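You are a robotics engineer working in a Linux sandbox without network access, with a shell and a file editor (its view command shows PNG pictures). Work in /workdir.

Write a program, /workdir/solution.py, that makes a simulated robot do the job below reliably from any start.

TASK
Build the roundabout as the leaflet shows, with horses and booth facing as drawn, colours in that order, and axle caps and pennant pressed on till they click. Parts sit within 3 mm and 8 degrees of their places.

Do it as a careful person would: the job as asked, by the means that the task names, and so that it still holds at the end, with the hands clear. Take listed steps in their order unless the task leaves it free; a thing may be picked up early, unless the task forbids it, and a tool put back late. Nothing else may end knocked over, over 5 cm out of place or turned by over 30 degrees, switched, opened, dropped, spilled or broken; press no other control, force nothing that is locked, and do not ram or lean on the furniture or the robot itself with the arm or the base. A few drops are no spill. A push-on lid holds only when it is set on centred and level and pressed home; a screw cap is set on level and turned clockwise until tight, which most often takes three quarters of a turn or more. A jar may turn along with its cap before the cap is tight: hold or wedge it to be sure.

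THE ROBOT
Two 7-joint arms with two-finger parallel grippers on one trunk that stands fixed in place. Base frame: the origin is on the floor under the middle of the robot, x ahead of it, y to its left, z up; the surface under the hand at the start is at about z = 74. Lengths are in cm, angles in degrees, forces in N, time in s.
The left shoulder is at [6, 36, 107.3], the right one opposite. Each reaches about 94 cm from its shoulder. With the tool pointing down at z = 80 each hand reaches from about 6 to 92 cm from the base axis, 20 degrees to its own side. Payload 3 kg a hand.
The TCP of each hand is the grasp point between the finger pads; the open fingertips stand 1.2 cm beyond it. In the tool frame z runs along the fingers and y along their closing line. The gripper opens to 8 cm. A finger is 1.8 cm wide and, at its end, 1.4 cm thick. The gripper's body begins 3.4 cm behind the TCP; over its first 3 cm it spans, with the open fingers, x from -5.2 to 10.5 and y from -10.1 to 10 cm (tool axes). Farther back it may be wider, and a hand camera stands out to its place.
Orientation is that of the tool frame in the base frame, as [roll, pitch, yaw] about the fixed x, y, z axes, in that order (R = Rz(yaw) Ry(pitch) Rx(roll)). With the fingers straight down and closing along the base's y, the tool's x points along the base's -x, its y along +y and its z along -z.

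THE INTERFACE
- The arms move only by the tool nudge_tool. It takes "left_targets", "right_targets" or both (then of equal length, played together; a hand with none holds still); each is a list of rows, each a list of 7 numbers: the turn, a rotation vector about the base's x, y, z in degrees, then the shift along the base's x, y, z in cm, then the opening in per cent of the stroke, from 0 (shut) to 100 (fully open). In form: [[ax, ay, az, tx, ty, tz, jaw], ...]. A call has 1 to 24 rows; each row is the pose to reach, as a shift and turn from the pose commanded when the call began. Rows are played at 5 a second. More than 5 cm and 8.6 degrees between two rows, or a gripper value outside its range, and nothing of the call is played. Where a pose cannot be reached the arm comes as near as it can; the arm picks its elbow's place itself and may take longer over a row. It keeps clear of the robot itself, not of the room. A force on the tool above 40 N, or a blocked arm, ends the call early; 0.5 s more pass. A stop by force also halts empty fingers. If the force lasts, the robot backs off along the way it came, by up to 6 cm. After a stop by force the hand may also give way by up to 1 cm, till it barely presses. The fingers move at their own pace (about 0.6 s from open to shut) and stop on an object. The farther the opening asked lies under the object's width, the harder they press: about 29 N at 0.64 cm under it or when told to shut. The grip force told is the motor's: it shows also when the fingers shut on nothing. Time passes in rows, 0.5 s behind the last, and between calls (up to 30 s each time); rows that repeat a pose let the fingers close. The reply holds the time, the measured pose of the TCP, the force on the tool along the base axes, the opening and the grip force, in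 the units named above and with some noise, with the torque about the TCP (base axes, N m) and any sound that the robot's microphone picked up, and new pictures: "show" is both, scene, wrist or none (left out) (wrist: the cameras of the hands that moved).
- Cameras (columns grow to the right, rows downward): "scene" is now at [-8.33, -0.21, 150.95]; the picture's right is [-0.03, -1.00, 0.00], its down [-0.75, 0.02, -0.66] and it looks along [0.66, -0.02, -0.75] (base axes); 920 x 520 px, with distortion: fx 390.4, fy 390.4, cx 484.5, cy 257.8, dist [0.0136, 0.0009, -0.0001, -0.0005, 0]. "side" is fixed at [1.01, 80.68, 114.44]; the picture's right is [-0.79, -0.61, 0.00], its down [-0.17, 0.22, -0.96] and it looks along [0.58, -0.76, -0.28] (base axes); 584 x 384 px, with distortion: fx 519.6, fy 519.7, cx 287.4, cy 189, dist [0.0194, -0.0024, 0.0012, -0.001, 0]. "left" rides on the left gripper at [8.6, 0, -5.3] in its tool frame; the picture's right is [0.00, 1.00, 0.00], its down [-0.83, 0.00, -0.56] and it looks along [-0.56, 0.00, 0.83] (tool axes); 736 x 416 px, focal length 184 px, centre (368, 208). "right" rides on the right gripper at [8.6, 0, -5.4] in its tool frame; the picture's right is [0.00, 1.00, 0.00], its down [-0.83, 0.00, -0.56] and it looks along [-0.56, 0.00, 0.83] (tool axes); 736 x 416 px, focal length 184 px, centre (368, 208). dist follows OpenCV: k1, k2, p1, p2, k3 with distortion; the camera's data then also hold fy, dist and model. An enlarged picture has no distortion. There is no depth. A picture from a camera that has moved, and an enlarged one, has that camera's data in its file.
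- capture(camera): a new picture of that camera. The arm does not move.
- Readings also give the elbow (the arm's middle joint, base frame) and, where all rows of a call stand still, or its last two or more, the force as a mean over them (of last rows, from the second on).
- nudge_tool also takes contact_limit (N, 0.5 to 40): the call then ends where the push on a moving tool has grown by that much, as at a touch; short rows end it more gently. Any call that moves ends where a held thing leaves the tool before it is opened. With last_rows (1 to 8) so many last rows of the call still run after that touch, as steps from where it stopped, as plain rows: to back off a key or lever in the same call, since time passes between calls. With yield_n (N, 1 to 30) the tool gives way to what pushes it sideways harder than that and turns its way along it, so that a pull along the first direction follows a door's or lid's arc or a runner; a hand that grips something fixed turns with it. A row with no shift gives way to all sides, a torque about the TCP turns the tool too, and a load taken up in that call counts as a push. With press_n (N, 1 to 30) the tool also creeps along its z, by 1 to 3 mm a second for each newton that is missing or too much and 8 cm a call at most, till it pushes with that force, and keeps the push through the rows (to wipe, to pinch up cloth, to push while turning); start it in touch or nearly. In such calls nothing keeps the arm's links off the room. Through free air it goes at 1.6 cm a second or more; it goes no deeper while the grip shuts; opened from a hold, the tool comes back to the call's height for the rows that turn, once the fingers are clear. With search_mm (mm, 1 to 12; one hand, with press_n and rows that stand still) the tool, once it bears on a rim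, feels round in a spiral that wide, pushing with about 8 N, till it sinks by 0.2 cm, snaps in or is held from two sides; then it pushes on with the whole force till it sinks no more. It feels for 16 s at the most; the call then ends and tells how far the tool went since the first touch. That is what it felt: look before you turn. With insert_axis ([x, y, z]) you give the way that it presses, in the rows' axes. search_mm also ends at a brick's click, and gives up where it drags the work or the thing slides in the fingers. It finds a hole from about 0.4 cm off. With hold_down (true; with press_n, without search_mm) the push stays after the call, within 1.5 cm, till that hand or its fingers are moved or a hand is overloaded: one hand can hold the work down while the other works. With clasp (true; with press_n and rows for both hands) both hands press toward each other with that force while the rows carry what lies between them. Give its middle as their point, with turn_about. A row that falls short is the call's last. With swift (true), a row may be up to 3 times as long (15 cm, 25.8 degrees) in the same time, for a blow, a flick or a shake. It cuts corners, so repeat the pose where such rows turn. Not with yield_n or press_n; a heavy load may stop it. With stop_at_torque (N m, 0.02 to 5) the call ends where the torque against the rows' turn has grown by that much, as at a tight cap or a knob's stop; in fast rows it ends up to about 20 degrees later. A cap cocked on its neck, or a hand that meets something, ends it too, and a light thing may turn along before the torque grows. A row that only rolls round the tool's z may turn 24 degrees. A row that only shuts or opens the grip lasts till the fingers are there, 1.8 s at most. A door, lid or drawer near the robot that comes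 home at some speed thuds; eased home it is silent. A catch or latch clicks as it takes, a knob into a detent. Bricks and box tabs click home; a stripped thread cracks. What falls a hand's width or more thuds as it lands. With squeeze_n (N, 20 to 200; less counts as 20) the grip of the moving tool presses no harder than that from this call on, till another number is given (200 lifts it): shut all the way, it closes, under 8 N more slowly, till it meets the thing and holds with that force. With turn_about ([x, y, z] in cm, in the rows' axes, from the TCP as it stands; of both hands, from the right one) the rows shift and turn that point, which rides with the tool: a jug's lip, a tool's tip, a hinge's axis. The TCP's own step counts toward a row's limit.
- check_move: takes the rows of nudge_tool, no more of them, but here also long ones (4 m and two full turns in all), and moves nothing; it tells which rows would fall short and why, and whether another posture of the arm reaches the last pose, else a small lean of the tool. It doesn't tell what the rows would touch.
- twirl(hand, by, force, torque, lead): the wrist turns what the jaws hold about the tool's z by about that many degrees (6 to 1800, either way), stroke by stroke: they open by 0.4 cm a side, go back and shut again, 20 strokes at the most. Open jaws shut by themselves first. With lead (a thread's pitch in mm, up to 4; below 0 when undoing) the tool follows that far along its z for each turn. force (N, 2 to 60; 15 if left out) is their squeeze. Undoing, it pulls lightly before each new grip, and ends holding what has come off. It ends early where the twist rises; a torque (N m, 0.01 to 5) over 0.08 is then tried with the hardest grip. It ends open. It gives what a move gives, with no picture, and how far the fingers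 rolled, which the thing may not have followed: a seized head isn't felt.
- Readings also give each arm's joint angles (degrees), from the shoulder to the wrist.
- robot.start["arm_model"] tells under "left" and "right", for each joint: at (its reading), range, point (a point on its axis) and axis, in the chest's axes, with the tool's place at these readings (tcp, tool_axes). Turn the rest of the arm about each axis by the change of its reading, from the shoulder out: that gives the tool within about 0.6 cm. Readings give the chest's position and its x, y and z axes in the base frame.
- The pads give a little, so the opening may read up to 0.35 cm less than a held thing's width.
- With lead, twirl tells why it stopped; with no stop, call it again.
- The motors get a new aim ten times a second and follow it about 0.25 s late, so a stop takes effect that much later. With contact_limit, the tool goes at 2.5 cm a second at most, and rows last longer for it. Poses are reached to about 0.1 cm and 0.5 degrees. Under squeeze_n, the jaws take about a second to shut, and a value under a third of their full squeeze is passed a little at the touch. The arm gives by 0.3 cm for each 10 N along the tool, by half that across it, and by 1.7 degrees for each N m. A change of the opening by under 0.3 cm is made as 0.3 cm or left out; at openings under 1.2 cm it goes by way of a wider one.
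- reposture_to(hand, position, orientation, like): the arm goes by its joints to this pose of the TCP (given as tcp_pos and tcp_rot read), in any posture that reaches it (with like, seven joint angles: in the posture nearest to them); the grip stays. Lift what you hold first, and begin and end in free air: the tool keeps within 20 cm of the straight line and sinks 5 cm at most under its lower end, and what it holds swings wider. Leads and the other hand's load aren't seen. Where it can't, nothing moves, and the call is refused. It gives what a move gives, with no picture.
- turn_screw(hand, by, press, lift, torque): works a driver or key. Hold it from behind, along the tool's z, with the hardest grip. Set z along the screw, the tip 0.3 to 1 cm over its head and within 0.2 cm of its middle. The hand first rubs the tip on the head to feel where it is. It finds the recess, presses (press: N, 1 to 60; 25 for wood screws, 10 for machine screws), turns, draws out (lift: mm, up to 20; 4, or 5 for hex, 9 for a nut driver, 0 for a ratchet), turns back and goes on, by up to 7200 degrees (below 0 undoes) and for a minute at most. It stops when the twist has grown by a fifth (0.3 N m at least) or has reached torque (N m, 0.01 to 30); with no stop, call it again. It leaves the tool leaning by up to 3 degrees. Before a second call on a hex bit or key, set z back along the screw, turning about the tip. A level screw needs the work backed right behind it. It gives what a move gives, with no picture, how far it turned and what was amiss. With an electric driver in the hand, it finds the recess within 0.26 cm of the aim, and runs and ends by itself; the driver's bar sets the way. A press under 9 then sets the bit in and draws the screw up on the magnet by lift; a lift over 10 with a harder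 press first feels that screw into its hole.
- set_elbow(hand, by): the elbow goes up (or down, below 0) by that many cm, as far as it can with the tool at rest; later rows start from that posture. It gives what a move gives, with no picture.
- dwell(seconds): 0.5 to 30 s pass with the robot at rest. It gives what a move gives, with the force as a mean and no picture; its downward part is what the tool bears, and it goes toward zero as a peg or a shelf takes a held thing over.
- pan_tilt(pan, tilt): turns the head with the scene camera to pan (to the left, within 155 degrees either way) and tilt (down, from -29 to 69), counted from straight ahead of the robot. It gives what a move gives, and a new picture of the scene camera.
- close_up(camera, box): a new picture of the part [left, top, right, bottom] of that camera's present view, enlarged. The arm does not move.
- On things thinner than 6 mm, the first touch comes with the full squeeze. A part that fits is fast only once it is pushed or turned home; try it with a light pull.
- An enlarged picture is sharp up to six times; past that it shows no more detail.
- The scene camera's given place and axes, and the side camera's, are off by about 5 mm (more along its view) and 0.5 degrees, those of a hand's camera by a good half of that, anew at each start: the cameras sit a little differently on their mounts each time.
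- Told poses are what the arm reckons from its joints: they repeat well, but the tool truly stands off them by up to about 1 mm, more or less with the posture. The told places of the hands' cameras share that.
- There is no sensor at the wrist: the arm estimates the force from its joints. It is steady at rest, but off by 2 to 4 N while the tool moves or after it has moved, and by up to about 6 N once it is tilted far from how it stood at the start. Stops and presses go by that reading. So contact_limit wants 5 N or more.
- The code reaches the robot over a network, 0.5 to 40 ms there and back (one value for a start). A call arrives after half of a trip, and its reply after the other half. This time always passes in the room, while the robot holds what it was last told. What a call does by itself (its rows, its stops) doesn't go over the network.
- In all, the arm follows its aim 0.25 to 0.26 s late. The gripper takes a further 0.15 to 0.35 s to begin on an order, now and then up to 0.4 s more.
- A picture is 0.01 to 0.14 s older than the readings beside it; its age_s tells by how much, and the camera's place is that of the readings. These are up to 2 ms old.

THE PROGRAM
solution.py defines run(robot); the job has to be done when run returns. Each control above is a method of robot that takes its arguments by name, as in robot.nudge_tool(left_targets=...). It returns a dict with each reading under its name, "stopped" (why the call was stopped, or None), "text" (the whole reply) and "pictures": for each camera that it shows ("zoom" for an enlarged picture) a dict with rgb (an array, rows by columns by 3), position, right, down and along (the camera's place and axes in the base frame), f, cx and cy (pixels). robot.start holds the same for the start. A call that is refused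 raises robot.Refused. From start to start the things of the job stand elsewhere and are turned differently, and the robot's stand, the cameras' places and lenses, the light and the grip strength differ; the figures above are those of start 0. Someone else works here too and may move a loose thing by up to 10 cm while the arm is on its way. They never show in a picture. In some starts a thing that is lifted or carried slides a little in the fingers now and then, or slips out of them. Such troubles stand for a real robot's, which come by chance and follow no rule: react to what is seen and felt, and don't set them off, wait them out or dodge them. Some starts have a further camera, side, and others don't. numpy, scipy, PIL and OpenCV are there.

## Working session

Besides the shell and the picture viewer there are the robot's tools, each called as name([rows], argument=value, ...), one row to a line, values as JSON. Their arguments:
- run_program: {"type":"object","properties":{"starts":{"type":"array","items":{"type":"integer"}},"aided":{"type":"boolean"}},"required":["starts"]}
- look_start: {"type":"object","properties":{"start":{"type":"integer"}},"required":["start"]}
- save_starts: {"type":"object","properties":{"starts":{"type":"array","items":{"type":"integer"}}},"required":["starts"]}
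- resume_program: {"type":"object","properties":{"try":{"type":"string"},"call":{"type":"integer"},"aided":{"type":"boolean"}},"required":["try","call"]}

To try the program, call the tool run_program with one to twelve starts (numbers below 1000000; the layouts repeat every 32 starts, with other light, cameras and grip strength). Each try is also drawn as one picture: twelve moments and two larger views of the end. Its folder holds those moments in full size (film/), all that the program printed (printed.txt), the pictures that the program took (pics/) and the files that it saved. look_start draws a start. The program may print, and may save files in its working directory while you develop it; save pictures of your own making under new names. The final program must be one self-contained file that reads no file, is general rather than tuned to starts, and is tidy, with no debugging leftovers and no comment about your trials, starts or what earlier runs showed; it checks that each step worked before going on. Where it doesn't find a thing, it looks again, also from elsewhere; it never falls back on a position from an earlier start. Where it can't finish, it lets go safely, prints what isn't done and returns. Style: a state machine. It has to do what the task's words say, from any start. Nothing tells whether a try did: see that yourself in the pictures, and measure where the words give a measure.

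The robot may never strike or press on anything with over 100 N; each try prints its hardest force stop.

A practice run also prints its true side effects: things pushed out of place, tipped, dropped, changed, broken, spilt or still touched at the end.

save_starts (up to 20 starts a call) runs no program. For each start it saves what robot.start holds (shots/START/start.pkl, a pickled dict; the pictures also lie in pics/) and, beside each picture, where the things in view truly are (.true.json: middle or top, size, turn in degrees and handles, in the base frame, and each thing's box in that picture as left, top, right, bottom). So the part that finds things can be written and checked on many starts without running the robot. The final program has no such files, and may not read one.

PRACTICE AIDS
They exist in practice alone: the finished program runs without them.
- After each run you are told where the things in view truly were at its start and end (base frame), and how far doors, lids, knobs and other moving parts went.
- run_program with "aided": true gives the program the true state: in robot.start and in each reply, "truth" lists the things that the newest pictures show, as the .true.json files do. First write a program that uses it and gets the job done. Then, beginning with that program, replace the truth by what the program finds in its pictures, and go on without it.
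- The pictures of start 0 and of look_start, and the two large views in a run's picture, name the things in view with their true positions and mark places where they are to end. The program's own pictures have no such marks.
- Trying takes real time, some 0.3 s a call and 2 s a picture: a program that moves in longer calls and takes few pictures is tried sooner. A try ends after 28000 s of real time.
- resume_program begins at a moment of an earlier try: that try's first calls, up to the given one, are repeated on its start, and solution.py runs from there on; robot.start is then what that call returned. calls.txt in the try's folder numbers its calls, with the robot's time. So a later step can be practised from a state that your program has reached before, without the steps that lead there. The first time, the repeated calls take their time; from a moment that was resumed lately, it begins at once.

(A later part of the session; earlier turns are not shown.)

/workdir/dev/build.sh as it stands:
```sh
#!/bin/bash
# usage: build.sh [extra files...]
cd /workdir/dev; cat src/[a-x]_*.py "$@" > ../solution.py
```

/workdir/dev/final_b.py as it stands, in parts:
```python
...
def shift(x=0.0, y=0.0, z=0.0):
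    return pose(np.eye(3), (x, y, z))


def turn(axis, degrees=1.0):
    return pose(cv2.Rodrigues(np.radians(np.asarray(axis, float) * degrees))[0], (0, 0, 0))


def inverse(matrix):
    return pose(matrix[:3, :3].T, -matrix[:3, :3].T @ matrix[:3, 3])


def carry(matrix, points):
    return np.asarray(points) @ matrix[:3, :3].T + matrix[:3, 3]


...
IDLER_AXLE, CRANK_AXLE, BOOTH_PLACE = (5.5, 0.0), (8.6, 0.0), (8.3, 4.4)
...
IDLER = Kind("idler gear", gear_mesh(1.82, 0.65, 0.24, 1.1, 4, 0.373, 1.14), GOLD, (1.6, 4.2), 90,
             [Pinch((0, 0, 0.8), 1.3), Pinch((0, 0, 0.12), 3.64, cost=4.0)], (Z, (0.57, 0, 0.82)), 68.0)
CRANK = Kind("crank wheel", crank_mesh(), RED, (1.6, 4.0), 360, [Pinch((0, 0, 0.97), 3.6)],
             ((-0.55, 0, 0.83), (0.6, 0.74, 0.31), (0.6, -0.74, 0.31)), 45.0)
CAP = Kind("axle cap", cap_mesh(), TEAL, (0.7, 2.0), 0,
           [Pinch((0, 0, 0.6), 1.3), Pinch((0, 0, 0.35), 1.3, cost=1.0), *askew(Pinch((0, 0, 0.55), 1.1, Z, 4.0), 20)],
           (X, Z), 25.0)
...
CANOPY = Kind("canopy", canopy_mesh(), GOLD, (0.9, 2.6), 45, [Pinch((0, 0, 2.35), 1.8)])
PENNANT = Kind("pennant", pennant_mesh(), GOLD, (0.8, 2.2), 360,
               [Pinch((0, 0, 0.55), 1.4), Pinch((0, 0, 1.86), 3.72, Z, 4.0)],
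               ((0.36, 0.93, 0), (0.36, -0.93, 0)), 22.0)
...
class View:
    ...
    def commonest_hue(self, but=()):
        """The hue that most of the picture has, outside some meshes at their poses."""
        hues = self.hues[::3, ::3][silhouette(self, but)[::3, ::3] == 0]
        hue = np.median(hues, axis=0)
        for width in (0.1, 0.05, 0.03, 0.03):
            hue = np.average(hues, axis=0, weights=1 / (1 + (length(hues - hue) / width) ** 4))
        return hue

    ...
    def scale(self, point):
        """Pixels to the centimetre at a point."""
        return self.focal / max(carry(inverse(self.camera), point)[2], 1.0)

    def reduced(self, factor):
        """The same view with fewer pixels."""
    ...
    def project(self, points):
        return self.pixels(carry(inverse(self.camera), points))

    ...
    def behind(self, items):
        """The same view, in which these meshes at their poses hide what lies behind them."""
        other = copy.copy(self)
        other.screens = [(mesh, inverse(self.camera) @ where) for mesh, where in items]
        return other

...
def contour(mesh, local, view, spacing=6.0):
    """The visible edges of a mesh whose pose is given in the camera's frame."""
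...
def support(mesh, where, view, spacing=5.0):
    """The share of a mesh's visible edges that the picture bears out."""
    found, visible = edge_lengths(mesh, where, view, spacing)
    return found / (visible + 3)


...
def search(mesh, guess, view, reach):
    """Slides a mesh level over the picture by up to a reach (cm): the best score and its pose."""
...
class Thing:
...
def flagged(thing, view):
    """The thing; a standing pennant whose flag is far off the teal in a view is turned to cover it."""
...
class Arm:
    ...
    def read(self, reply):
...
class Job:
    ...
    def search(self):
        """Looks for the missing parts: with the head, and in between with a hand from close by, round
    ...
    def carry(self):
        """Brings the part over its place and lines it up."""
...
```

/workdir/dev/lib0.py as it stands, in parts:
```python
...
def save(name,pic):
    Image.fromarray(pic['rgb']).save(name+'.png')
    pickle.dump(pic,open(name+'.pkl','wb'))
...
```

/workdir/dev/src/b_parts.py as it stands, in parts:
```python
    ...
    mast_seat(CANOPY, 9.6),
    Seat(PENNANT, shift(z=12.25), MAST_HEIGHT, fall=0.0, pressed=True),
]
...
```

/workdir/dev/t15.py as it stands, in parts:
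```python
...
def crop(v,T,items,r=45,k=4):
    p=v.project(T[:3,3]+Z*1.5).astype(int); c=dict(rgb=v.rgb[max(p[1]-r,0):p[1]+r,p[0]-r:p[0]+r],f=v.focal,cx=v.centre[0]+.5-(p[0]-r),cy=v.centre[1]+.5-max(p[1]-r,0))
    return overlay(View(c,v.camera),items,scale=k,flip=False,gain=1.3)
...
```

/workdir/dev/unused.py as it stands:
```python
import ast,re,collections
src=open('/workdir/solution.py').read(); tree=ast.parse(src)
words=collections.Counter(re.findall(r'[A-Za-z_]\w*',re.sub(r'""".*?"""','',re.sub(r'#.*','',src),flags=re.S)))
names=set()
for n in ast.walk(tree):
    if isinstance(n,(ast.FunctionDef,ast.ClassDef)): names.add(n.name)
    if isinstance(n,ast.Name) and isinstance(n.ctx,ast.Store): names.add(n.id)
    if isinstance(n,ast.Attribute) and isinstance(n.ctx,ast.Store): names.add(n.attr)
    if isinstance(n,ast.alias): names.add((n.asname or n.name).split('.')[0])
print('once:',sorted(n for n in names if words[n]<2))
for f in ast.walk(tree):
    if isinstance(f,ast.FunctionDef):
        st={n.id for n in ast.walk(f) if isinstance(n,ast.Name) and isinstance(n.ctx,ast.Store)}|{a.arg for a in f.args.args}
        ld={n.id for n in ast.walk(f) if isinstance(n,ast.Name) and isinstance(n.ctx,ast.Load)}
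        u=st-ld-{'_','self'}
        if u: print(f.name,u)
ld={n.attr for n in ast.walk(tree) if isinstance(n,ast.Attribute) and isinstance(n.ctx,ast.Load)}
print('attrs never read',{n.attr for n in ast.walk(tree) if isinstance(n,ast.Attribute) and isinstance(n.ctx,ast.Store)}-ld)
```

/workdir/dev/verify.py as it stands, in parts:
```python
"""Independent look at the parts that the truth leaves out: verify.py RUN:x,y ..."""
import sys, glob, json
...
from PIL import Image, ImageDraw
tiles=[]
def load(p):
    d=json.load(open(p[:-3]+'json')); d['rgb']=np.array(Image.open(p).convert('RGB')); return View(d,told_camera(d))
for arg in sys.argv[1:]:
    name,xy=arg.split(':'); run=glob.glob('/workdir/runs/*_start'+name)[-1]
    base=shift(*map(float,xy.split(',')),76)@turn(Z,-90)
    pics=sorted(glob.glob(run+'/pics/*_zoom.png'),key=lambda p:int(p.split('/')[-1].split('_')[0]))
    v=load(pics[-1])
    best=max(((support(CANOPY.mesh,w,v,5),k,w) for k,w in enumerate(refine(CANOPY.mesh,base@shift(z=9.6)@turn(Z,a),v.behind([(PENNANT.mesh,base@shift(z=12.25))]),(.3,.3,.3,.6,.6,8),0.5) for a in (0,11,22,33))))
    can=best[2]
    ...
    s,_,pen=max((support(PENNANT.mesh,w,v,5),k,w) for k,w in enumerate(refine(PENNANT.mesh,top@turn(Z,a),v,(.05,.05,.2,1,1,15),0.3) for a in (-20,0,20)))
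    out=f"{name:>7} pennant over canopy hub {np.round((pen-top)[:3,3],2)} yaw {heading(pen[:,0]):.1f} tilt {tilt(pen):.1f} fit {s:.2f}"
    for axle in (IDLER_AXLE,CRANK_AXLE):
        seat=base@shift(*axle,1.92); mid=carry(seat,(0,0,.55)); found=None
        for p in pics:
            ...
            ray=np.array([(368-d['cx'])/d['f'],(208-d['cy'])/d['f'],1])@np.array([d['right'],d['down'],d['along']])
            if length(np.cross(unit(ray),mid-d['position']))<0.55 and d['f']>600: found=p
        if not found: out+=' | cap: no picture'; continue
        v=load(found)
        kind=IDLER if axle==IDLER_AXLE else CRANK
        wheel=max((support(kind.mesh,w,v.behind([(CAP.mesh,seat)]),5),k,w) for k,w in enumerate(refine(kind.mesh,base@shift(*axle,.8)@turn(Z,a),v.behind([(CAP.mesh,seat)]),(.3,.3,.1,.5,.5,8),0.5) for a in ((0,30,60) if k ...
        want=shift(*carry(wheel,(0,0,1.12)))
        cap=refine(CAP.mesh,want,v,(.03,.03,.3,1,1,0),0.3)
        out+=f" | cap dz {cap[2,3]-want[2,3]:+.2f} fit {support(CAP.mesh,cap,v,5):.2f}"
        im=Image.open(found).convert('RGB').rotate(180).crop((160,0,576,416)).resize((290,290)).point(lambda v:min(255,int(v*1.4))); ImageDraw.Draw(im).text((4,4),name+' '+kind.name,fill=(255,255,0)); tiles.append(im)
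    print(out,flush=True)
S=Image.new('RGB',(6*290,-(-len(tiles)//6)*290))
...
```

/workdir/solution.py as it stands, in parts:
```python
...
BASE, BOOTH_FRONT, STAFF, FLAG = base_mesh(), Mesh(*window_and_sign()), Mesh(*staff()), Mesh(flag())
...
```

run_program(starts=[51143,138,106,127], aided=true)

```text
start 51143: the program ran to its end; ended at 883 s after 583 calls; force stops 0; side effects: none; picture: runs/046_start51143/film.png
truly, at the start (base frame, cm): thrust collar middle [79.2, 7.4, 74.4], turned -154.0 degrees; large gear middle [62.0, 33.0, 75.2], turned 84.0 degrees; idler gear middle [73.0, -9.9, 74.5], turned -98.0 degrees; red crank wheel middle [76.8, -16.9, 75.5], turned 86.0 degrees; pay booth middle [82.4, -17.9, 76.1], turned 75.0 degrees; roundabout deck middle [76.6, 25.4, 75.0], turned -36.0 degrees; red horse middle [57.2, 3.4, 75.9], turned -43.0 degrees; teal horse middle [82.6, -2.3, 75.9], turned 102.0 degrees; yellow horse middle [47.8, 1.6, 75.9], turned -146.0 degrees; red horse middle [44.3, -3.8, 75.9], turned 59.0 degrees; teal horse middle [57.4, -17.4, 75.9], turned -23.0 degrees; yellow horse middle [49.5, -12.1, 75.9], turned -170.0 degrees; purple striped drum middle [61.1, 18.7, 75.1], turned -69.0 degrees; red striped drum middle [90.8, -25.9, 75.1], turned 111.0 degrees; striped canopy middle [85.3, -37.5, 75.3], turned 33.0 degrees; axle cap middle [81.3, 12.3, 74.5], turned 153.0 degrees
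truly, at the end (base frame, cm): thrust collar middle [69.7, 8.0, 76.4], turned 161.0 degrees; large gear middle [69.7, 8.0, 78.0], turned -150.0 degrees; idler gear middle [69.7, 2.5, 77.3], turned 0.0 degrees; red crank wheel middle [69.7, -0.6, 78.3], turned -90.0 degrees; pay booth middle [74.1, -0.3, 78.1], turned -90.0 degrees; roundabout deck middle [69.7, 8.0, 80.2], turned -30.0 degrees; red horse middle [74.4, 8.1, 81.3], turned 91.0 degrees; teal horse middle [67.5, 4.1, 81.3], turned -31.0 degrees; yellow horse middle [72.1, 4.1, 81.3], turned 30.0 degrees; red horse middle [65.2, 8.0, 81.3], turned -90.0 degrees; teal horse middle [72.0, 12.0, 81.3], turned 150.0 degrees; yellow horse middle [67.4, 12.0, 81.3], turned -150.0 degrees; purple striped drum middle [69.7, 8.0, 82.3], turned 90.0 degrees; red striped drum middle [69.7, 8.0, 84.5], turned 150.0 degrees; striped canopy middle [69.7, 8.0, 86.9], turned -1.0 degrees; axle cap middle [69.7, -0.6, 78.5], turned -116.0 degrees
The roundabout is built.

start 138: the program ran to its end; ended at 1216 s after 728 calls; force stops 0; side effects: none; picture: runs/046_start138/film.png
truly, at the start (base frame, cm): thrust collar middle [54.2, 0.5, 74.4], turned 69.0 degrees; large gear middle [66.0, 28.4, 75.2], turned -104.0 degrees; idler gear middle [87.3, 5.4, 74.5], turned 25.0 degrees; red crank wheel middle [62.8, 8.3, 75.5], turned -177.0 degrees; pay booth middle [56.7, -6.1, 76.1], turned -175.0 degrees; roundabout deck middle [80.3, 31.4, 75.0], turned -167.0 degrees; red horse middle [62.6, -1.7, 75.9], turned 145.0 degrees; teal horse middle [86.7, -1.2, 75.9], turned 60.0 degrees; yellow horse middle [49.8, -11.0, 75.9], turned -172.0 degrees; red horse middle [82.4, -20.8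, 75.9], turned 129.0 degrees; teal horse middle [65.0, -16.3, 75.9], turned 53.0 degrees; yellow horse middle [64.2, -22.8, 75.9], turned 96.0 degrees; purple striped drum middle [69.4, -25.7, 75.1], turned -43.0 degrees; red striped drum middle [52.5, -17.8, 75.1], turned -28.0 degrees; striped canopy middle [85.4, -31.4, 75.3], turned 163.0 degrees; axle cap middle [91.0, 17.1, 74.5], turned 34.0 degrees
truly, at the end (base frame, cm): thrust collar middle [74.8, 8.2, 76.4], turned 85.0 degrees; large gear middle [74.8, 8.2, 78.0], turned 30.0 degrees; idler gear middle [74.9, 2.7, 77.3], turned 0.0 degrees; red crank wheel middle [74.9, -0.4, 78.3], turned -91.0 degrees; pay booth middle [79.3, -0.1, 78.1], turned -90.0 degrees; roundabout deck middle [74.8, 8.2, 80.2], turned -149.0 degrees; red horse middle [79.4, 8.3, 81.3], turned 91.0 degrees; teal horse middle [72.6, 4.2, 81.3], turned -29.0 degrees; yellow horse middle [77.3, 4.2, 81.3], turned 31.0 degrees; red horse middle [70.3, 8.1, 81.3], turned -90.0 degrees; teal horse middle [77.0, 12.2, 81.3], turned 151.0 degrees; yellow horse middle [72.5, 12.1, 81.3], turned -149.0 degrees; purple striped drum middle [74.8, 8.2, 82.3], turned -90.0 degrees; red striped drum middle [74.8, 8.2, 84.5], turned 151.0 degrees; striped canopy middle [74.8, 8.2, 86.9], turned -135.0 degrees; axle cap middle [74.9, -0.4, 78.5], turned -135.0 degrees
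The teal horse slipped out of the fingers.
The roundabout is built.

start 106: the program ran to its end; ended at 1133 s after 708 calls; force stops 0; side effects: none; picture: runs/046_start106/film.png
truly, at the start (base frame, cm): thrust collar middle [54.2, 0.5, 74.4], turned 69.0 degrees; large gear middle [66.0, 28.4, 75.2], turned -104.0 degrees; idler gear middle [87.3, 5.4, 74.5], turned 25.0 degrees; red crank wheel middle [62.8, 8.3, 75.5], turned -177.0 degrees; pay booth middle [56.7, -6.1, 76.1], turned -175.0 degrees; roundabout deck middle [80.3, 31.4, 75.0], turned -167.0 degrees; red horse middle [62.6, -1.7, 75.9], turned 145.0 degrees; teal horse middle [86.7, -1.2, 75.9], turned 60.0 degrees; yellow horse middle [49.8, -11.0, 75.9], turned -172.0 degrees; red horse middle [82.4, -20.8, 75.9], turned 129.0 degrees; teal horse middle [65.0, -16.3, 75.9], turned 53.0 degrees; yellow horse middle [64.2, -22.8, 75.9], turned 96.0 degrees; purple striped drum middle [69.4, -25.7, 75.1], turned -43.0 degrees; red striped drum middle [52.5, -17.8, 75.1], turned -28.0 degrees; striped canopy middle [85.4, -31.4, 75.3], turned 163.0 degrees; axle cap middle [91.0, 17.1, 74.5], turned 34.0 degrees
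truly, at the end (base frame, cm): thrust collar middle [74.8, 8.1, 76.4], turned 84.0 degrees; large gear middle [74.8, 8.1, 78.0], turned -150.0 degrees; idler gear middle [74.8, 2.6, 77.3], turned -90.0 degrees; red crank wheel middle [74.8, -0.5, 78.3], turned -91.0 degrees; pay booth middle [79.2, -0.1, 78.1], turned -90.0 degrees; roundabout deck middle [74.8, 8.1, 80.2], turned 150.0 degrees; red horse middle [79.4, 8.1, 81.3], turned 90.0 degrees; teal horse middle [77.1, 12.1, 81.3], turned 149.0 degrees; yellow horse middle [72.5, 12.1, 81.3], turned -150.0 degrees; red horse middle [70.2, 8.1, 81.3], turned -90.0 degrees; teal horse middle [72.5, 4.1, 81.3], turned -31.0 degrees; yellow horse middle [77.1, 4.2, 81.3], turned 30.0 degrees; purple striped drum middle [74.9, 8.1, 82.3], turned 30.0 degrees; red striped drum middle [74.8, 8.1, 84.5], turned 150.0 degrees; striped canopy middle [74.8, 8.1, 86.9], turned -136.0 degrees; axle cap middle [74.8, -0.5, 78.5], turned -162.0 degrees
The roundabout is built.

start 127: the program ran to its end; ended at 880 s after 558 calls; force stops 0; side effects: none; picture: runs/046_start127/film.png
truly, at the start (base frame, cm): thrust collar middle [76.8, 32.9, 74.4], turned -160.0 degrees; large gear middle [40.3, 18.8, 75.2], turned -38.0 degrees; idler gear middle [73.8, -25.4, 74.5], turned -108.0 degrees; red crank wheel middle [50.9, 17.7, 75.5], turned 66.0 degrees; pay booth middle [60.1, -8.0, 76.1], turned -104.0 degrees; roundabout deck middle [66.0, 28.9, 75.0], turned 85.0 degrees; red horse middle [78.2, 19.7, 75.9], turned -132.0 degrees; teal horse middle [71.3, -9.5, 75.9], turned -115.0 degrees; yellow horse middle [81.6, -31.9, 75.9], turned -58.0 degrees; red horse middle [62.1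, -14.0, 75.9], turned 38.0 degrees; teal horse middle [42.1, 3.9, 75.9], turned -54.0 degrees; yellow horse middle [55.4, -5.5, 75.9], turned -53.0 degrees; purple striped drum middle [77.2, 6.8, 75.1], turned -157.0 degrees; red striped drum middle [56.7, -13.2, 75.1], turned 82.0 degrees; striped canopy middle [67.2, -38.9, 75.3], turned -133.0 degrees; axle cap middle [49.2, -0.8, 74.5], turned -34.0 degrees
truly, at the end (base frame, cm): thrust collar middle [64.7, 8.0, 76.4], turned -40.0 degrees; large gear middle [64.7, 8.0, 78.0], turned 30.0 degrees; idler gear middle [64.7, 2.5, 77.3], turned -90.0 degrees; red crank wheel middle [64.7, -0.6, 78.3], turned -90.0 degrees; pay booth middle [69.1, -0.3, 78.1], turned -90.0 degrees; roundabout deck middle [64.7, 8.0, 80.2], turned 150.0 degrees; red horse middle [69.4, 8.1, 81.3], turned 90.0 degrees; teal horse middle [62.5, 4.0, 81.3], turned -30.0 degrees; yellow horse middle [67.1, 4.1, 81.3], turned 31.0 degrees; red horse middle [60.1, 8.0, 81.3], turned -90.0 degrees; teal horse middle [67.0, 12.0, 81.3], turned 150.0 degrees; yellow horse middle [62.4, 12.0, 81.3], turned -150.0 degrees; purple striped drum middle [64.7, 8.0, 82.3], turned 150.0 degrees; red striped drum middle [64.7, 8.0, 84.5], turned 30.0 degrees; striped canopy middle [64.7, 8.0, 86.9], turned 0.0 degrees; axle cap middle [64.7, 2.5, 78.5], turned 176.0 degrees
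The roundabout is built.
```

```bash
cd /workdir/dev; for d in ../runs/046*; do echo $d; grep -E "flag yaw|press->|Traceback|Error" $d/log.txt | cut -c1-110; done; ./build.sh; cp ../solution.py final_b.py; awk 'length>120' ../solution.py; python - <<'E'
s=open('verify.py').read()
s=s.replace("v=load(pics[-1])\n","v=load(pics[-1]); v.table_hue=v.commonest_hue([(CANOPY.mesh,base@shift(z=9.6))])\n")
s=s.replace('''    out=f"{name:>7} pennant''','''    pen=flagged(Thing(PENNANT,pen),v).pose; s=support(FLAG,pen,v.behind([(STAFF,pen)]),5); flags.append((name,v,pen))
    out=f"{name:>7} pennant''').replace("tiles=[]\n","tiles=[]; flags=[]\n")
s=s.replace("and d['f']>600: found=p","and d['f']>600: near.append(p)").replace("found=None","near=[]")
s=s.replace("        if not found: out+=' | cap: no picture'; continue\n        v=load(found)\n        kind=IDLER if axle==IDLER_AXLE else CRANK\n",
"""        kind=IDLER if axle==IDLER_AXLE else CRANK
        if not near: out+=' | cap: no picture'; continue
        def good(p):
            v=load(p); v.table_hue=hue
            return search(CAP.mesh,seat,v.reduced(24/v.scale(mid)),0.5)[0]+search(kind.mesh,base@shift(*axle,.8),v.behind([(CAP.mesh,seat)]).reduced(24/v.scale(mid)),0.5)[0]
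        found=max(near,key=good); v=load(found)
""").replace("<0.55","<0.9").replace("    best=max(((support","    hue=v.table_hue\n    best=max(((support")
s+='''
S=Image.new('RGB',(6*290,-(-len(flags)//6)*290))
for i,(name,v,pen) in enumerate(flags):
    im=np.clip(v.rgb*1.3,0,255).astype(np.uint8); im=cv2.resize(im,None,fx=2,fy=2,interpolation=cv2.INTER_CUBIC)
    want=shift(*pen[:3,3])@turn(Z,-90)
    for p in (contour(FLAG,inverse(v.camera)@want,v.behind([(STAFF,pen)]),2).pixels+.5)*2-.5: im[int(p[1]):int(p[1])+1,int(p[0]):int(p[0])+1]=(255,0,255)
    x,y=(v.project(carry(pen,(0.3,0,2.2)))*2).astype(int)
    t=Image.fromarray(im).crop((x-220,y-220,x+220,y+220)).rotate(180).resize((290,290),Image.LANCZOS); ImageDraw.Draw(t).text((4,4),name,fill=(255,255,0)); S.paste(t,(i%6*290,i//6*290))
T=Image.open('s1.png'); U=Image.new('RGB',(S.width,S.height+T.height)); U.paste(S,(0,0)); U.paste(T,(0,S.height)); U.save('s1.png')
'''
open('verify.py','w').write(s)
E
python verify.py 51143:69.7,8 138:74.8,8.2 106:74.8,8.1 127:64.7,8
```

```text
../runs/046_start106
   flag yaw -149.7 was -149.7
   flag yaw -156.5 was -156.2
[324] press->RELEASE open 1.22 F [-4.7 -2.3 15.1] off [0.02 0.02 0.01] (0.0s 468MB)
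[378] press->RELEASE open 1.19 F [-5.6  0.7 15.2] off [ 0.04 -0.04  0.03] (0.0s 468MB)
   flag yaw -158.6 was -158.6
   flag yaw -157.9 was -158.7
   flag yaw -91.2 was -90.9
   flag yaw -90.5 was -90.4
[702] press->RELEASE open 1.33 F [-11.2   3.5  23.3] off [ 0.    0.01 -0.04] (0.0s 468MB)
   flag yaw -89.6 was -89.6
../runs/046_start127
   flag yaw 0.6 was 0.6
   flag yaw -13.3 was -13.3
[238] press->RELEASE open 1.23 F [-7.3  5.7 15.5] off [-0.01  0.02 -0.02] (0.0s 389MB)
[263] press->RELEASE open 1.2 F [-4.7 -1.3 15.4] off [-0.01 -0.01 -0.07] (0.0s 389MB)
   flag yaw -13.0 was -13.0
   flag yaw -13.0 was -13.0
   flag yaw -89.8 was -89.8
[552] press->RELEASE open 1.29 F [-10.5   5.4  23.5] off [-0.    0.04  0.15] (0.0s 389MB)
   flag yaw -89.9 was -89.9
../runs/046_start138
   flag yaw 0.3 was 0.4
   flag yaw -8.0 was -2.1
[317] press->RELEASE open 1.2 F [-4.8 -2.8 15.2] off [ 0.01 -0.    0.03] (0.0s 408MB)
[374] press->RELEASE open 1.2 F [-7.1 -0.7 17. ] off [ 0.03  0.07 -0.04] (0.0s 408MB)
   flag yaw -8.3 was -8.3
   flag yaw -8.4 was -8.4
   flag yaw -85.9 was -89.6
   flag yaw -85.8 was -85.9
   flag yaw -85.8 was -85.8
   flag yaw -89.5 was -89.5
[722] press->RELEASE open 1.32 F [-9.3  5.7 22.3] off [0.01 0.01 0.12] (0.0s 408MB)
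   flag yaw -89.6 was -89.6
../runs/046_start51143
   flag yaw -179.1 was -179.2
   flag yaw 167.7 was 167.7
[219] press->RELEASE open 1.22 F [-5.2 -2.2 16.1] off [-0.04  0.03  0.07] (0.0s 415MB)
[246] press->RELEASE open 1.19 F [-7.9  6.1 15.7] off [ 0.01 -0.01  0.05] (0.0s 415MB)
   flag yaw 167.0 was 167.0
   flag yaw 167.7 was 167.1
   flag yaw -90.9 was -90.8
   flag yaw -89.6 was -90.2
   flag yaw -89.6 was -89.6
[577] press->RELEASE open 1.29 F [-12.2  -7.7  24.4] off [-0.07 -0.05  0.18] (0.0s 415MB)
   flag yaw -89.6 was -89.6
  51143 pennant over canopy hub [-0.02  0.01  0.12] yaw -71.0 tilt 0.3 fit 0.89 | cap dz +0.05 fit 0.90 | cap dz +0.10 fit 0.91
    138 pennant over canopy hub [ 0.01 -0.    0.17] yaw -89.5 tilt 0.2 fit 0.89 | cap dz +0.19 fit 0.58 | cap dz +0.05 fit 0.73
    106 pennant over canopy hub [0. 0. 0.] yaw -70.0 tilt 0.0 fit 0.00 | cap: no picture | cap: no picture
    127 pennant over canopy hub [ 0.04 -0.    0.14] yaw -90.3 tilt 0.3 fit 0.87 | cap dz -0.03 fit 0.90 | cap dz +0.01 fit 0.90
```

View /workdir/dev/s1.png

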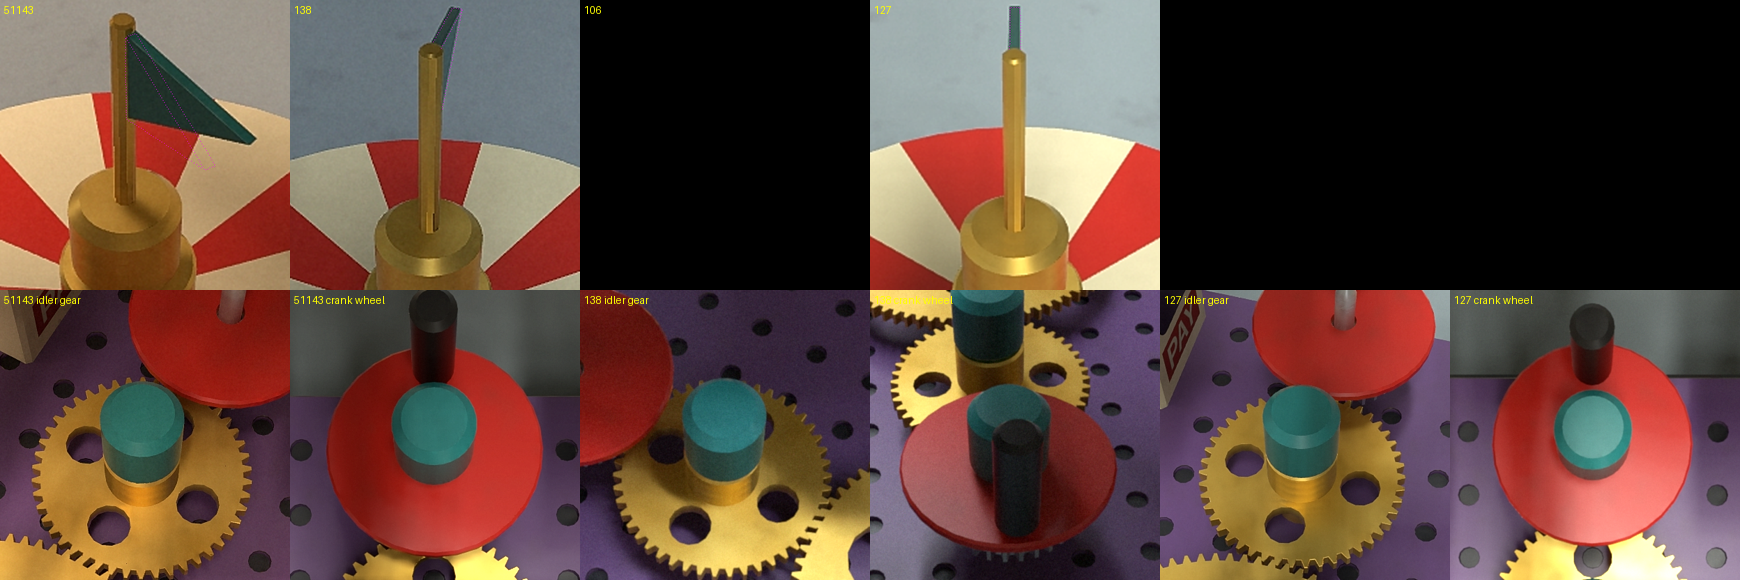

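```bash
cd /workdir/dev; sed -i "s#run=glob.glob('/workdir/runs/\*_start'+name)\[-1\]#run=sorted(glob.glob('/workdir/runs/*_start'+name))[-1]#; s#out=f\"{name:>7} pennant#out=f\"{run[14:]:>16} pennant#" verify.py; python verify.py 51143:69.7,8 138:74.8,8.2 106:74.8,8.1 127:64.7,8
```

```text
  046_start51143 pennant over canopy hub [-0.02  0.01  0.12] yaw -90.1 tilt 0.2 fit 0.89 | cap dz +0.07 fit 0.89 | cap dz +0.12 fit 0.91
    046_start138 pennant over canopy hub [ 0.01 -0.    0.17] yaw -89.5 tilt 0.2 fit 0.89 | cap dz +0.19 fit 0.58 | cap dz +0.05 fit 0.73
    046_start106 pennant over canopy hub [-0.02  0.02  0.1 ] yaw -89.5 tilt 0.4 fit 0.75 | cap dz +0.03 fit 0.85 | cap dz +0.05 fit 0.69
    046_start127 pennant over canopy hub [-0.01  0.    0.12] yaw -90.0 tilt 0.2 fit 0.81 | cap dz +0.02 fit 0.85 | cap dz +0.04 fit 0.90
```

View /workdir/dev/s1.png

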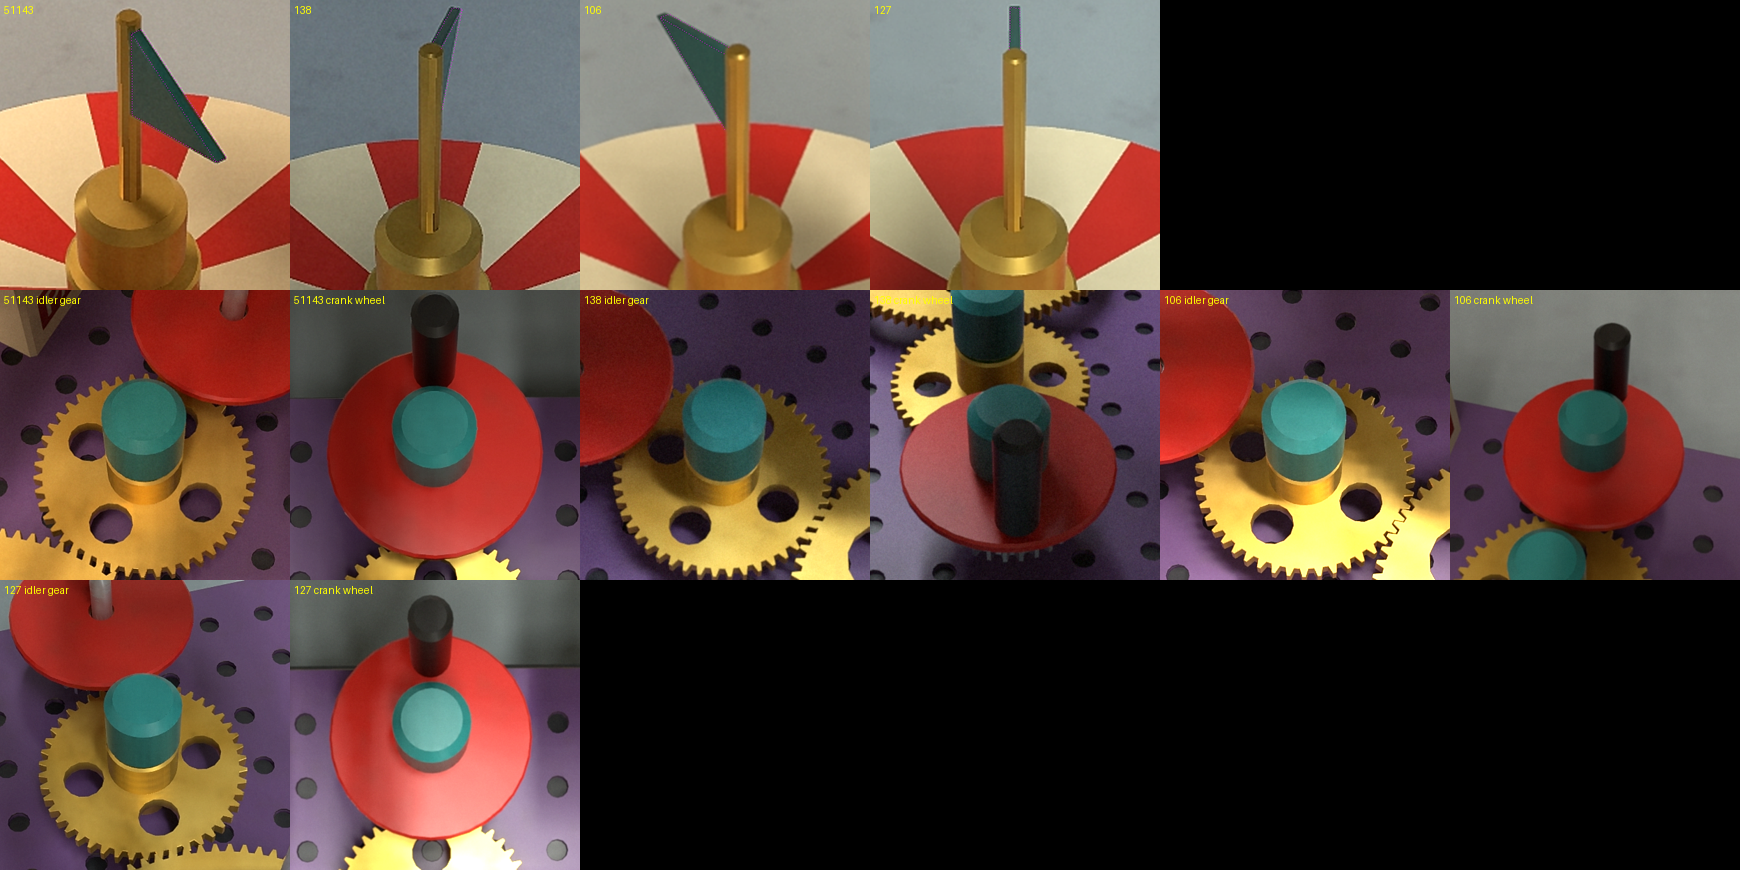

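```bash
cd /workdir/dev; sed -i 's/Seat(PENNANT, shift(z=12.25)/Seat(PENNANT, shift(z=12.37)/' src/b_parts.py; grep -n "Seat(PENNANT" src/b_parts.py; cat src/d_scene.py src/f_arm.py src/g_relief.py
```

```text
229:    Seat(PENNANT, shift(z=12.37), MAST_HEIGHT, fall=0.0, pressed=True),


HEAD_PANS, HEAD_TILT = (0, -6, 6), 45


def scene_view(robot, attempt):
    """The table as the head sees it, put together from enlarged pictures. The head is turned
    another way for each attempt."""
    wide = robot.pan_tilt(pan=HEAD_PANS[attempt % len(HEAD_PANS)], tilt=HEAD_TILT)["pictures"]["scene"]
    camera, zoom = told_camera(wide), 3.6
    whole = View(wide, camera)
    corners = whole.project([(x, y, TABLE_HEIGHT) for x in (24, 104) for y in (-62, 54)])
    low, high = np.maximum(corners.min(0), 0), np.minimum(corners.max(0), whole.size)
    centre = (whole.centre - low) * zoom
    size = ((high - low) * zoom).astype(int)
    rgb, tile = np.zeros((size[1], size[0], 3), np.uint8), whole.size / zoom
    counts = np.ceil((high - low + 8) / (tile - 8)).astype(int)
    for corner in itertools.product(*map(np.linspace, low - 4, high + 4 - tile, counts)):
        corner = np.clip(corner, 0, whole.size - tile)
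        box = [int(round(edge)) for edge in (*corner, *(corner + tile))]
        piece = View(robot.close_up(camera="scene", box=box)["pictures"]["zoom"], camera)
        ratio = whole.focal * zoom / piece.focal
        warp = np.column_stack([ratio * np.eye(2), centre - ratio * piece.centre])
        gain = wide["rgb"][box[1]:box[3], box[0]:box[2]].mean() / piece.rgb.mean()
        cv2.warpAffine(cv2.convertScaleAbs(piece.rgb, alpha=gain), warp, tuple(size), rgb,
                       cv2.INTER_CUBIC, cv2.BORDER_TRANSPARENT)
    view = View(dict(rgb=rgb, f=whole.focal * zoom, cx=centre[0] + 0.5, cy=centre[1] + 0.5), camera)
    view.table_hue = view.commonest_hue()
    return view


# ---------------------------------------------------------------------------------------------
# Arms
# ---------------------------------------------------------------------------------------------

STROKE, WRIST_LENGTH = 8.0, 20.7
STRAIGHT_ELBOW, JOINT_MARGIN = 27.0, 6.0
FINGERS_DOWN = turn(Y, 180)


def hand_pose(position, yaw=0.0, lean=0.0):
    """Fingers down, the camera looking toward the yaw; a lean over zero lowers the camera."""
    return shift(*position) @ turn(Z, yaw) @ turn(Y, -lean) @ FINGERS_DOWN


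def hand_yaw(tool):
    return heading(tool[:3, 1]) - 90.0


class Kinematics:
    """The arm's joints as robot.start tells them; works on many postures at once."""

    def __init__(self, start, side):
        model = start["arm_model"][side]
        chest = pose(np.array(start["chest axes"]).T, start["chest position"])
        self.points = carry(chest, model["point"])
        self.axes = unit(np.array(model["axis"]) @ chest[:3, :3].T)
        self.tool = chest @ pose(np.array(model["tool_axes"]).T, model["tcp"])
        self.told, self.limits = np.array(model["at"]), np.array(model["range"])
        self.shoulder = self.points[0]
        self.sense = np.sign(self.axes[0, 2])

    def forward(self, joints):
        """The tool's pose, and a point and the axis of each joint."""
        frame = np.tile(np.eye(4), (len(joints), 1, 1))
        points, axes = [], []
        for point, axis, angle in zip(self.points, self.axes, np.radians(joints - self.told).T):
            points.append(frame[:, :3, :3] @ point + frame[:, :3, 3])
            axes.append(frame[:, :3, :3] @ axis)
            step = np.tile(np.eye(4), (len(joints), 1, 1))
            step[:, :3, :3] = Rotation.from_rotvec(angle[:, None] * axis).as_matrix()
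            step[:, :3, 3] = point - step[:, :3, :3] @ point
            frame = frame @ step
        return frame @ self.tool, np.stack(points, 1), np.stack(axes, 1)

    def bearing(self, position):
        return heading((np.asarray(position) - self.shoulder).T)

    def wrist_turn(self, tool):
        """The hand's yaw, counted on the branch that the last joint's range allows."""
        middle = self.bearing(tool[:3, 3]) - self.sense * self.limits[6].mean()
        return middle + wrapped(hand_yaw(tool) - middle)

    def seed(self, tool):
        """The plain posture, elbow up, from which a pose is sought."""
        bearing = self.bearing(tool[:3, 3] - WRIST_LENGTH * tool[:3, 2])
        swing = self.sense * bearing / 2
        return [swing, 15, swing, 115, 0, 45, self.sense * (bearing - self.wrist_turn(tool))]

    def links(self, joints):
        """The middles of balls that fill the wrist, the elbow and the forearm with its inward bulge."""
        _, points, axes = self.forward(joints)
        elbow, wrist, hand = points[:, 3], points[:, 5], points[:, 6]
        back = axes[:, 4] * np.sign(((elbow - wrist) * axes[:, 4]).sum(1, keepdims=True))
        return np.stack([hand, (hand + wrist) / 2, elbow - 4.5 * axes[:, 3], elbow + 4.5 * axes[:, 3],
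                         *(wrist + along * back for along in range(0, 36, 5)),
                         *(wrist + along * back + 6.5 * self.sense * axes[:, 5] for along in (0, 6, 12))], 1)

    def solve(self, tools, seeds=None, rounds=14):
        """Joint angles for the poses, and by how much each pose is missed. The elbow swings
        out of its plain place where that keeps a joint off its limit."""
        tools = np.array(tools)
        joints = np.array([self.seed(tool) for tool in tools] if seeds is None else seeds, float)
        for _ in range(rounds):
            reached, points, axes = self.forward(joints)
            spin = Rotation.from_matrix(tools[:, :3, :3] @ reached[:, :3, :3].transpose(0, 2, 1))
            miss = np.concatenate([tools[:, :3, 3] - reached[:, :3, 3], 20 * spin.as_rotvec()], 1)
            slopes = np.concatenate([np.cross(axes, reached[:, None, :3, 3] - points), 20 * axes], 2)
            back = np.radians(np.clip(joints, *(self.limits + (JOINT_MARGIN, -JOINT_MARGIN)).T) - joints)[..., None]
            damping = 2.0 + 400.0 * (back != 0)
            gram = slopes @ slopes.transpose(0, 2, 1) + damping * np.eye(7)
            step = np.degrees(np.linalg.solve(gram, slopes @ miss[..., None] + damping * back))[..., 0]
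            joints += step / np.maximum(1, np.abs(step).max(1, keepdims=True) / 20)
        return joints, length(miss)


class Slipped(Exception):
    """What a hand held has left its fingers."""


class Arm:
    """One arm with its gripper and its hand camera."""

    def __init__(self, robot, side):
        self.robot, self.side = robot, side
        self.kinematics = Kinematics(robot.start, side)
        self.jaw, self.clicked = STROKE, False
        self.offset = np.eye(4)     # from the base frame as this arm reckons it to the common one
        self.park = hand_pose((40, 33 * np.sign(self.kinematics.shoulder[1]), 122))
        self.read(robot.start)
        self.aim = self.tool        # the pose that the motors were last given
        self.free_moves = 0         # since a stop last left that pose in doubt
        self.mount = inverse(self.tool) @ told_camera(robot.start["pictures"][side])
        self.table_hue = None

    def read(self, reply):
        side = self.side
        spin = Rotation.from_euler("xyz", reply[f"{side}_tcp_rot"], degrees=True)
        self.tool = self.offset @ pose(spin.as_matrix(), reply[f"{side}_tcp_pos"])
        self.joints = np.array(reply[f"{side}_joint angles"])
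        self.opening = reply[f"{side}_opening"]
        self.force = np.array(reply[f"{side}_force"])
        self.stopped = reply["stopped"]
        self.clicked |= any(word in (reply.get("heard") or "") for word in ("snap", "click"))
        if self.stopped:
            self.aim, self.free_moves = self.tool, 0
            if "left the tool" in self.stopped:
                raise Slipped

    def rows(self, tools):
        return {f"{self.side}_targets": [[*map(float, np.roll(difference(self.aim, tool), 3)), 100 * self.jaw / STROKE]
                                         for tool in tools]}

    def reaches(self, tool):
        """Whether the robot finds that the arm can go straight to a pose."""
        return "every row is in reach" in self.robot.check_move(**self.rows([tool]))["text"]

    def swing(self, tool, joints):
        """Goes by the joints to a pose in a given posture; tells whether it got there."""
        angles = Rotation.from_matrix(tool[:3, :3]).as_euler("xyz", degrees=True)
        try:
            self.read(self.robot.reposture_to(hand=self.side, position=(inverse(self.offset) @ tool)[:3, 3].tolist(),
                                              orientation=angles.tolist(), like=joints.tolist()))
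        except self.robot.Refused:
            return False
        arrived = not self.stopped and distance(tool, self.tool) < 0.3
        self.aim = tool if arrived else self.tool
        return arrived

    def grip(self, jaw):
        self.move(self.aim, jaw=jaw, rest=4)

    @property
    def fingers(self):
        return [(FINGER, self.tool @ where) for where in finger_poses(self.opening)]

    def move(self, tool, jaw=None, stride=4.5, rest=1, **options):
        """Goes straight to a pose and rests there for some rows; tells whether it got there."""
        self.jaw = self.jaw if jaw is None else float(np.clip(jaw, 0, STROKE))
        step = difference(self.aim, tool)
        count = int(np.ceil(max(length(step[:3]) / stride, length(step[3:]) / 8.0, 1e-3)))
        way = [nudged(self.aim, step * index / count) for index in range(1, count + 1)] + [tool] * rest
        while way:
            batch, way = way[:24], way[24:]
            self.read(self.robot.nudge_tool(**self.rows(batch), **options))
            if self.stopped or "press_n" in options or distance(batch[-1], self.tool) > 0.4:
                self.aim, self.free_moves = self.tool, 0
                return False
            self.aim = batch[-1]
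        self.free_moves += 1
        self.aim = nudged(tool, difference(tool, self.tool) / min(self.free_moves, 4))
        return True

    def look(self, points, margin):
        """A picture of the hand camera, enlarged so that it just shows the points and a margin (cm)."""
        whole = View(self.robot.start["pictures"][self.side], self.tool @ self.mount)
        picture = self.robot.close_up(camera=self.side, box=zoom_box(whole, points, margin))["pictures"]["zoom"]
        return View(picture, self.tool @ self.mount, self.table_hue, self.tool)


def zoom_box(view, points, margin):
    """The part of a view, of the view's own shape, that holds the points and a margin (cm)."""
    local = carry(inverse(view.camera), np.reshape(points, (-1, 3)))
    pixels, border = view.pixels(local), margin * view.focal / np.maximum(local[:, 2:], 1)
    low, high = (np.clip(edge, 0, view.size) for edge in ((pixels - border).min(0), (pixels + border).max(0)))
    half = view.size / 2 * np.clip(((high - low) / view.size).max(), 1 / 6, 1)
    middle = np.clip((low + high) / 2, half, view.size - half)
    return [int(round(edge)) for edge in (*(middle - half), *(middle + half))]


# ---------------------------------------------------------------------------------------------
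# What stands in the hands' way: maps of heights over the table's plan
# ---------------------------------------------------------------------------------------------

CELL, MAP_CORNER, MAP_SHAPE = 0.1, np.array([10.0, -80.0]), np.array([1100, 1500])
WALL_HEIGHT, LEAFLET_HEIGHT = 300.0, 28.0
LINK_RADIUS = 6.5


def cells(points):
    index = ((points[..., :2] - MAP_CORNER) / CELL).astype(int)
    return np.clip(index[..., 0], 0, MAP_SHAPE[0] - 1), np.clip(index[..., 1], 0, MAP_SHAPE[1] - 1)


def disc(radius):
    return cv2.getStructuringElement(cv2.MORPH_ELLIPSE, (2 * round(radius) + 1,) * 2)


def relief(items, margin, headroom):
    """The heights of meshes at their poses, widened and raised by margins."""
    heights = np.zeros(MAP_SHAPE, np.float32)
    for mesh, where in items:
        points = carry(where, mesh.points(0.12))
        np.maximum.at(heights, cells(points), points[:, 2].astype(np.float32))
    return cv2.dilate(heights, disc(margin / CELL)) + np.float32(headroom)


def overhang(heights, poses, points):
    """By how much each pose has to rise so that the points, fixed in it, clear the heights."""
    points, rises = points.astype(np.float32), [np.zeros(0)]
    poses = np.array(poses, np.float32).reshape(-1, 4, 4)
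    for first in range(0, len(poses), 200):
        some = poses[first:first + 200]
        placed = points @ some[:, :3, :3].transpose(0, 2, 1) + some[:, None, :3, 3]
        rises.append((heights[cells(placed)] - placed[..., 2]).max(1))
    return np.concatenate(rises)


class Skyline:
    """Heights, widened so that a travelling hand and its arm keep well clear of them."""

    def __init__(self, heights):
        things = np.where(heights < WALL_HEIGHT, np.maximum(heights, TABLE_HEIGHT), TABLE_HEIGHT)
        self.hand = np.maximum(cv2.dilate(things, disc(1.5 / CELL)) + 1, heights)
        coarse = heights.reshape(MAP_SHAPE[0] // 10, 10, -1, 10).max((1, 3))
        ball = LINK_RADIUS ** 2 - np.add.outer(*[(10 * CELL * np.arange(-7, 8)) ** 2] * 2)
        self.arm = grey_dilation(coarse, footprint=ball > 0, structure=np.sqrt(np.abs(ball)))

    def touches(self, links):
        rows, columns = cells(links)
        return self.arm[rows // 10, columns // 10] >= links[..., 2]


def largest(mask):
    """The largest connected part of a mask, without its thin ends."""
    mask = cv2.morphologyEx(mask.astype(np.uint8), cv2.MORPH_OPEN, disc(2))
    count, labels, stats, _ = cv2.connectedComponentsWithStats(mask, connectivity=4)
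    return labels == 1 + stats[1:, cv2.CC_STAT_AREA].argmax() if count > 1 else mask > 0


def bare_table(view):
    """The pixels that show nothing but the table: a stretch of its hue with no edge across it, and
    what adjoins that in about the same brightness. A leaflet can have its hue, but is brighter."""
    light = view.shades[..., 1]
    plain = cv2.blur(length(view.hues - np.float32(view.table_hue)), (3, 3)) < 0.11
    slope = np.hypot(*np.gradient(cv2.GaussianBlur(light, (0, 0), 1.2)))
    even = largest(plain & (slope < max(0.014, 3.5 * np.median(slope))))
    small = [cv2.resize(image, None, fx=0.1, fy=0.1, interpolation=cv2.INTER_AREA)
             for image in (light * even, even.astype(np.float32))]
    total, count = (cv2.GaussianBlur(image, (0, 0), 4.0) for image in small)
    excess = light - cv2.resize(total / (count + 1e-6), tuple(view.size))
    return largest(plain & (excess > -0.4) & (even | (excess < 0.12)))


def clutter(view, known):
    """The heights of what the head sees on the table besides the known pixels, and of the wall.

    Each such thing is taken to rise from its near edge as a leaflet does, and to keep under the
    line of sight to its far edge."""
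    step = 4 * CELL
    xs, ys = (corner + step * (np.arange(count // 4) + 0.5) for corner, count in zip(MAP_CORNER, MAP_SHAPE))
    pixels = view.project(np.stack(np.broadcast_arrays(xs[:, None], ys, TABLE_HEIGHT), -1))
    seen = view.shows(pixels, 4)
    bare = (sample((bare_table(view) | known).astype(np.float32), pixels) > 0.5) & seen
    bare = cv2.morphologyEx(bare.astype(np.uint8), cv2.MORPH_CLOSE, np.ones((2, 2))) > 0
    near = np.maximum.accumulate(np.where(bare, xs[:, None], -np.inf))
    far = np.minimum.accumulate(np.where(bare, xs[:, None], np.inf)[::-1])[::-1]
    heights = np.minimum(1.5 + 1.8 * (xs[:, None] - near), 1.5 + 1.2 * (far - xs[:, None]))
    heights = np.where(bare, 0, np.where(np.isinf(near), -TABLE_HEIGHT, np.minimum(heights, LEAFLET_HEIGHT)))
    heights = cv2.morphologyEx(heights.astype(np.float32), cv2.MORPH_CLOSE, np.ones((1, 11)))
    table = np.flatnonzero(bare.sum(0) * step > 8)
    heights[:, :table[0] + 2], heights[:, table[-1]:] = WALL_HEIGHT, heights[:, table[-1], None]
    return TABLE_HEIGHT + cv2.resize(heights, tuple(MAP_SHAPE[::-1]), interpolation=cv2.INTER_NEAREST)
```

```bash
cd /workdir/dev; ./build.sh; cp ../solution.py final_b.py; awk 'length>120' ../solution.py; python unused.py; grep -nE "open\(|pickle|truth|LOG|import time" ../solution.py; python -c "import ast;ast.parse(open('/workdir/solution.py').read())"
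```

```text
once: ['__getitem__', 'check', 'examine', 'find_model', 'press', 'recover', 'rehearse', 'release', 'retreat', 'shift_model']
attrs never read set()
```

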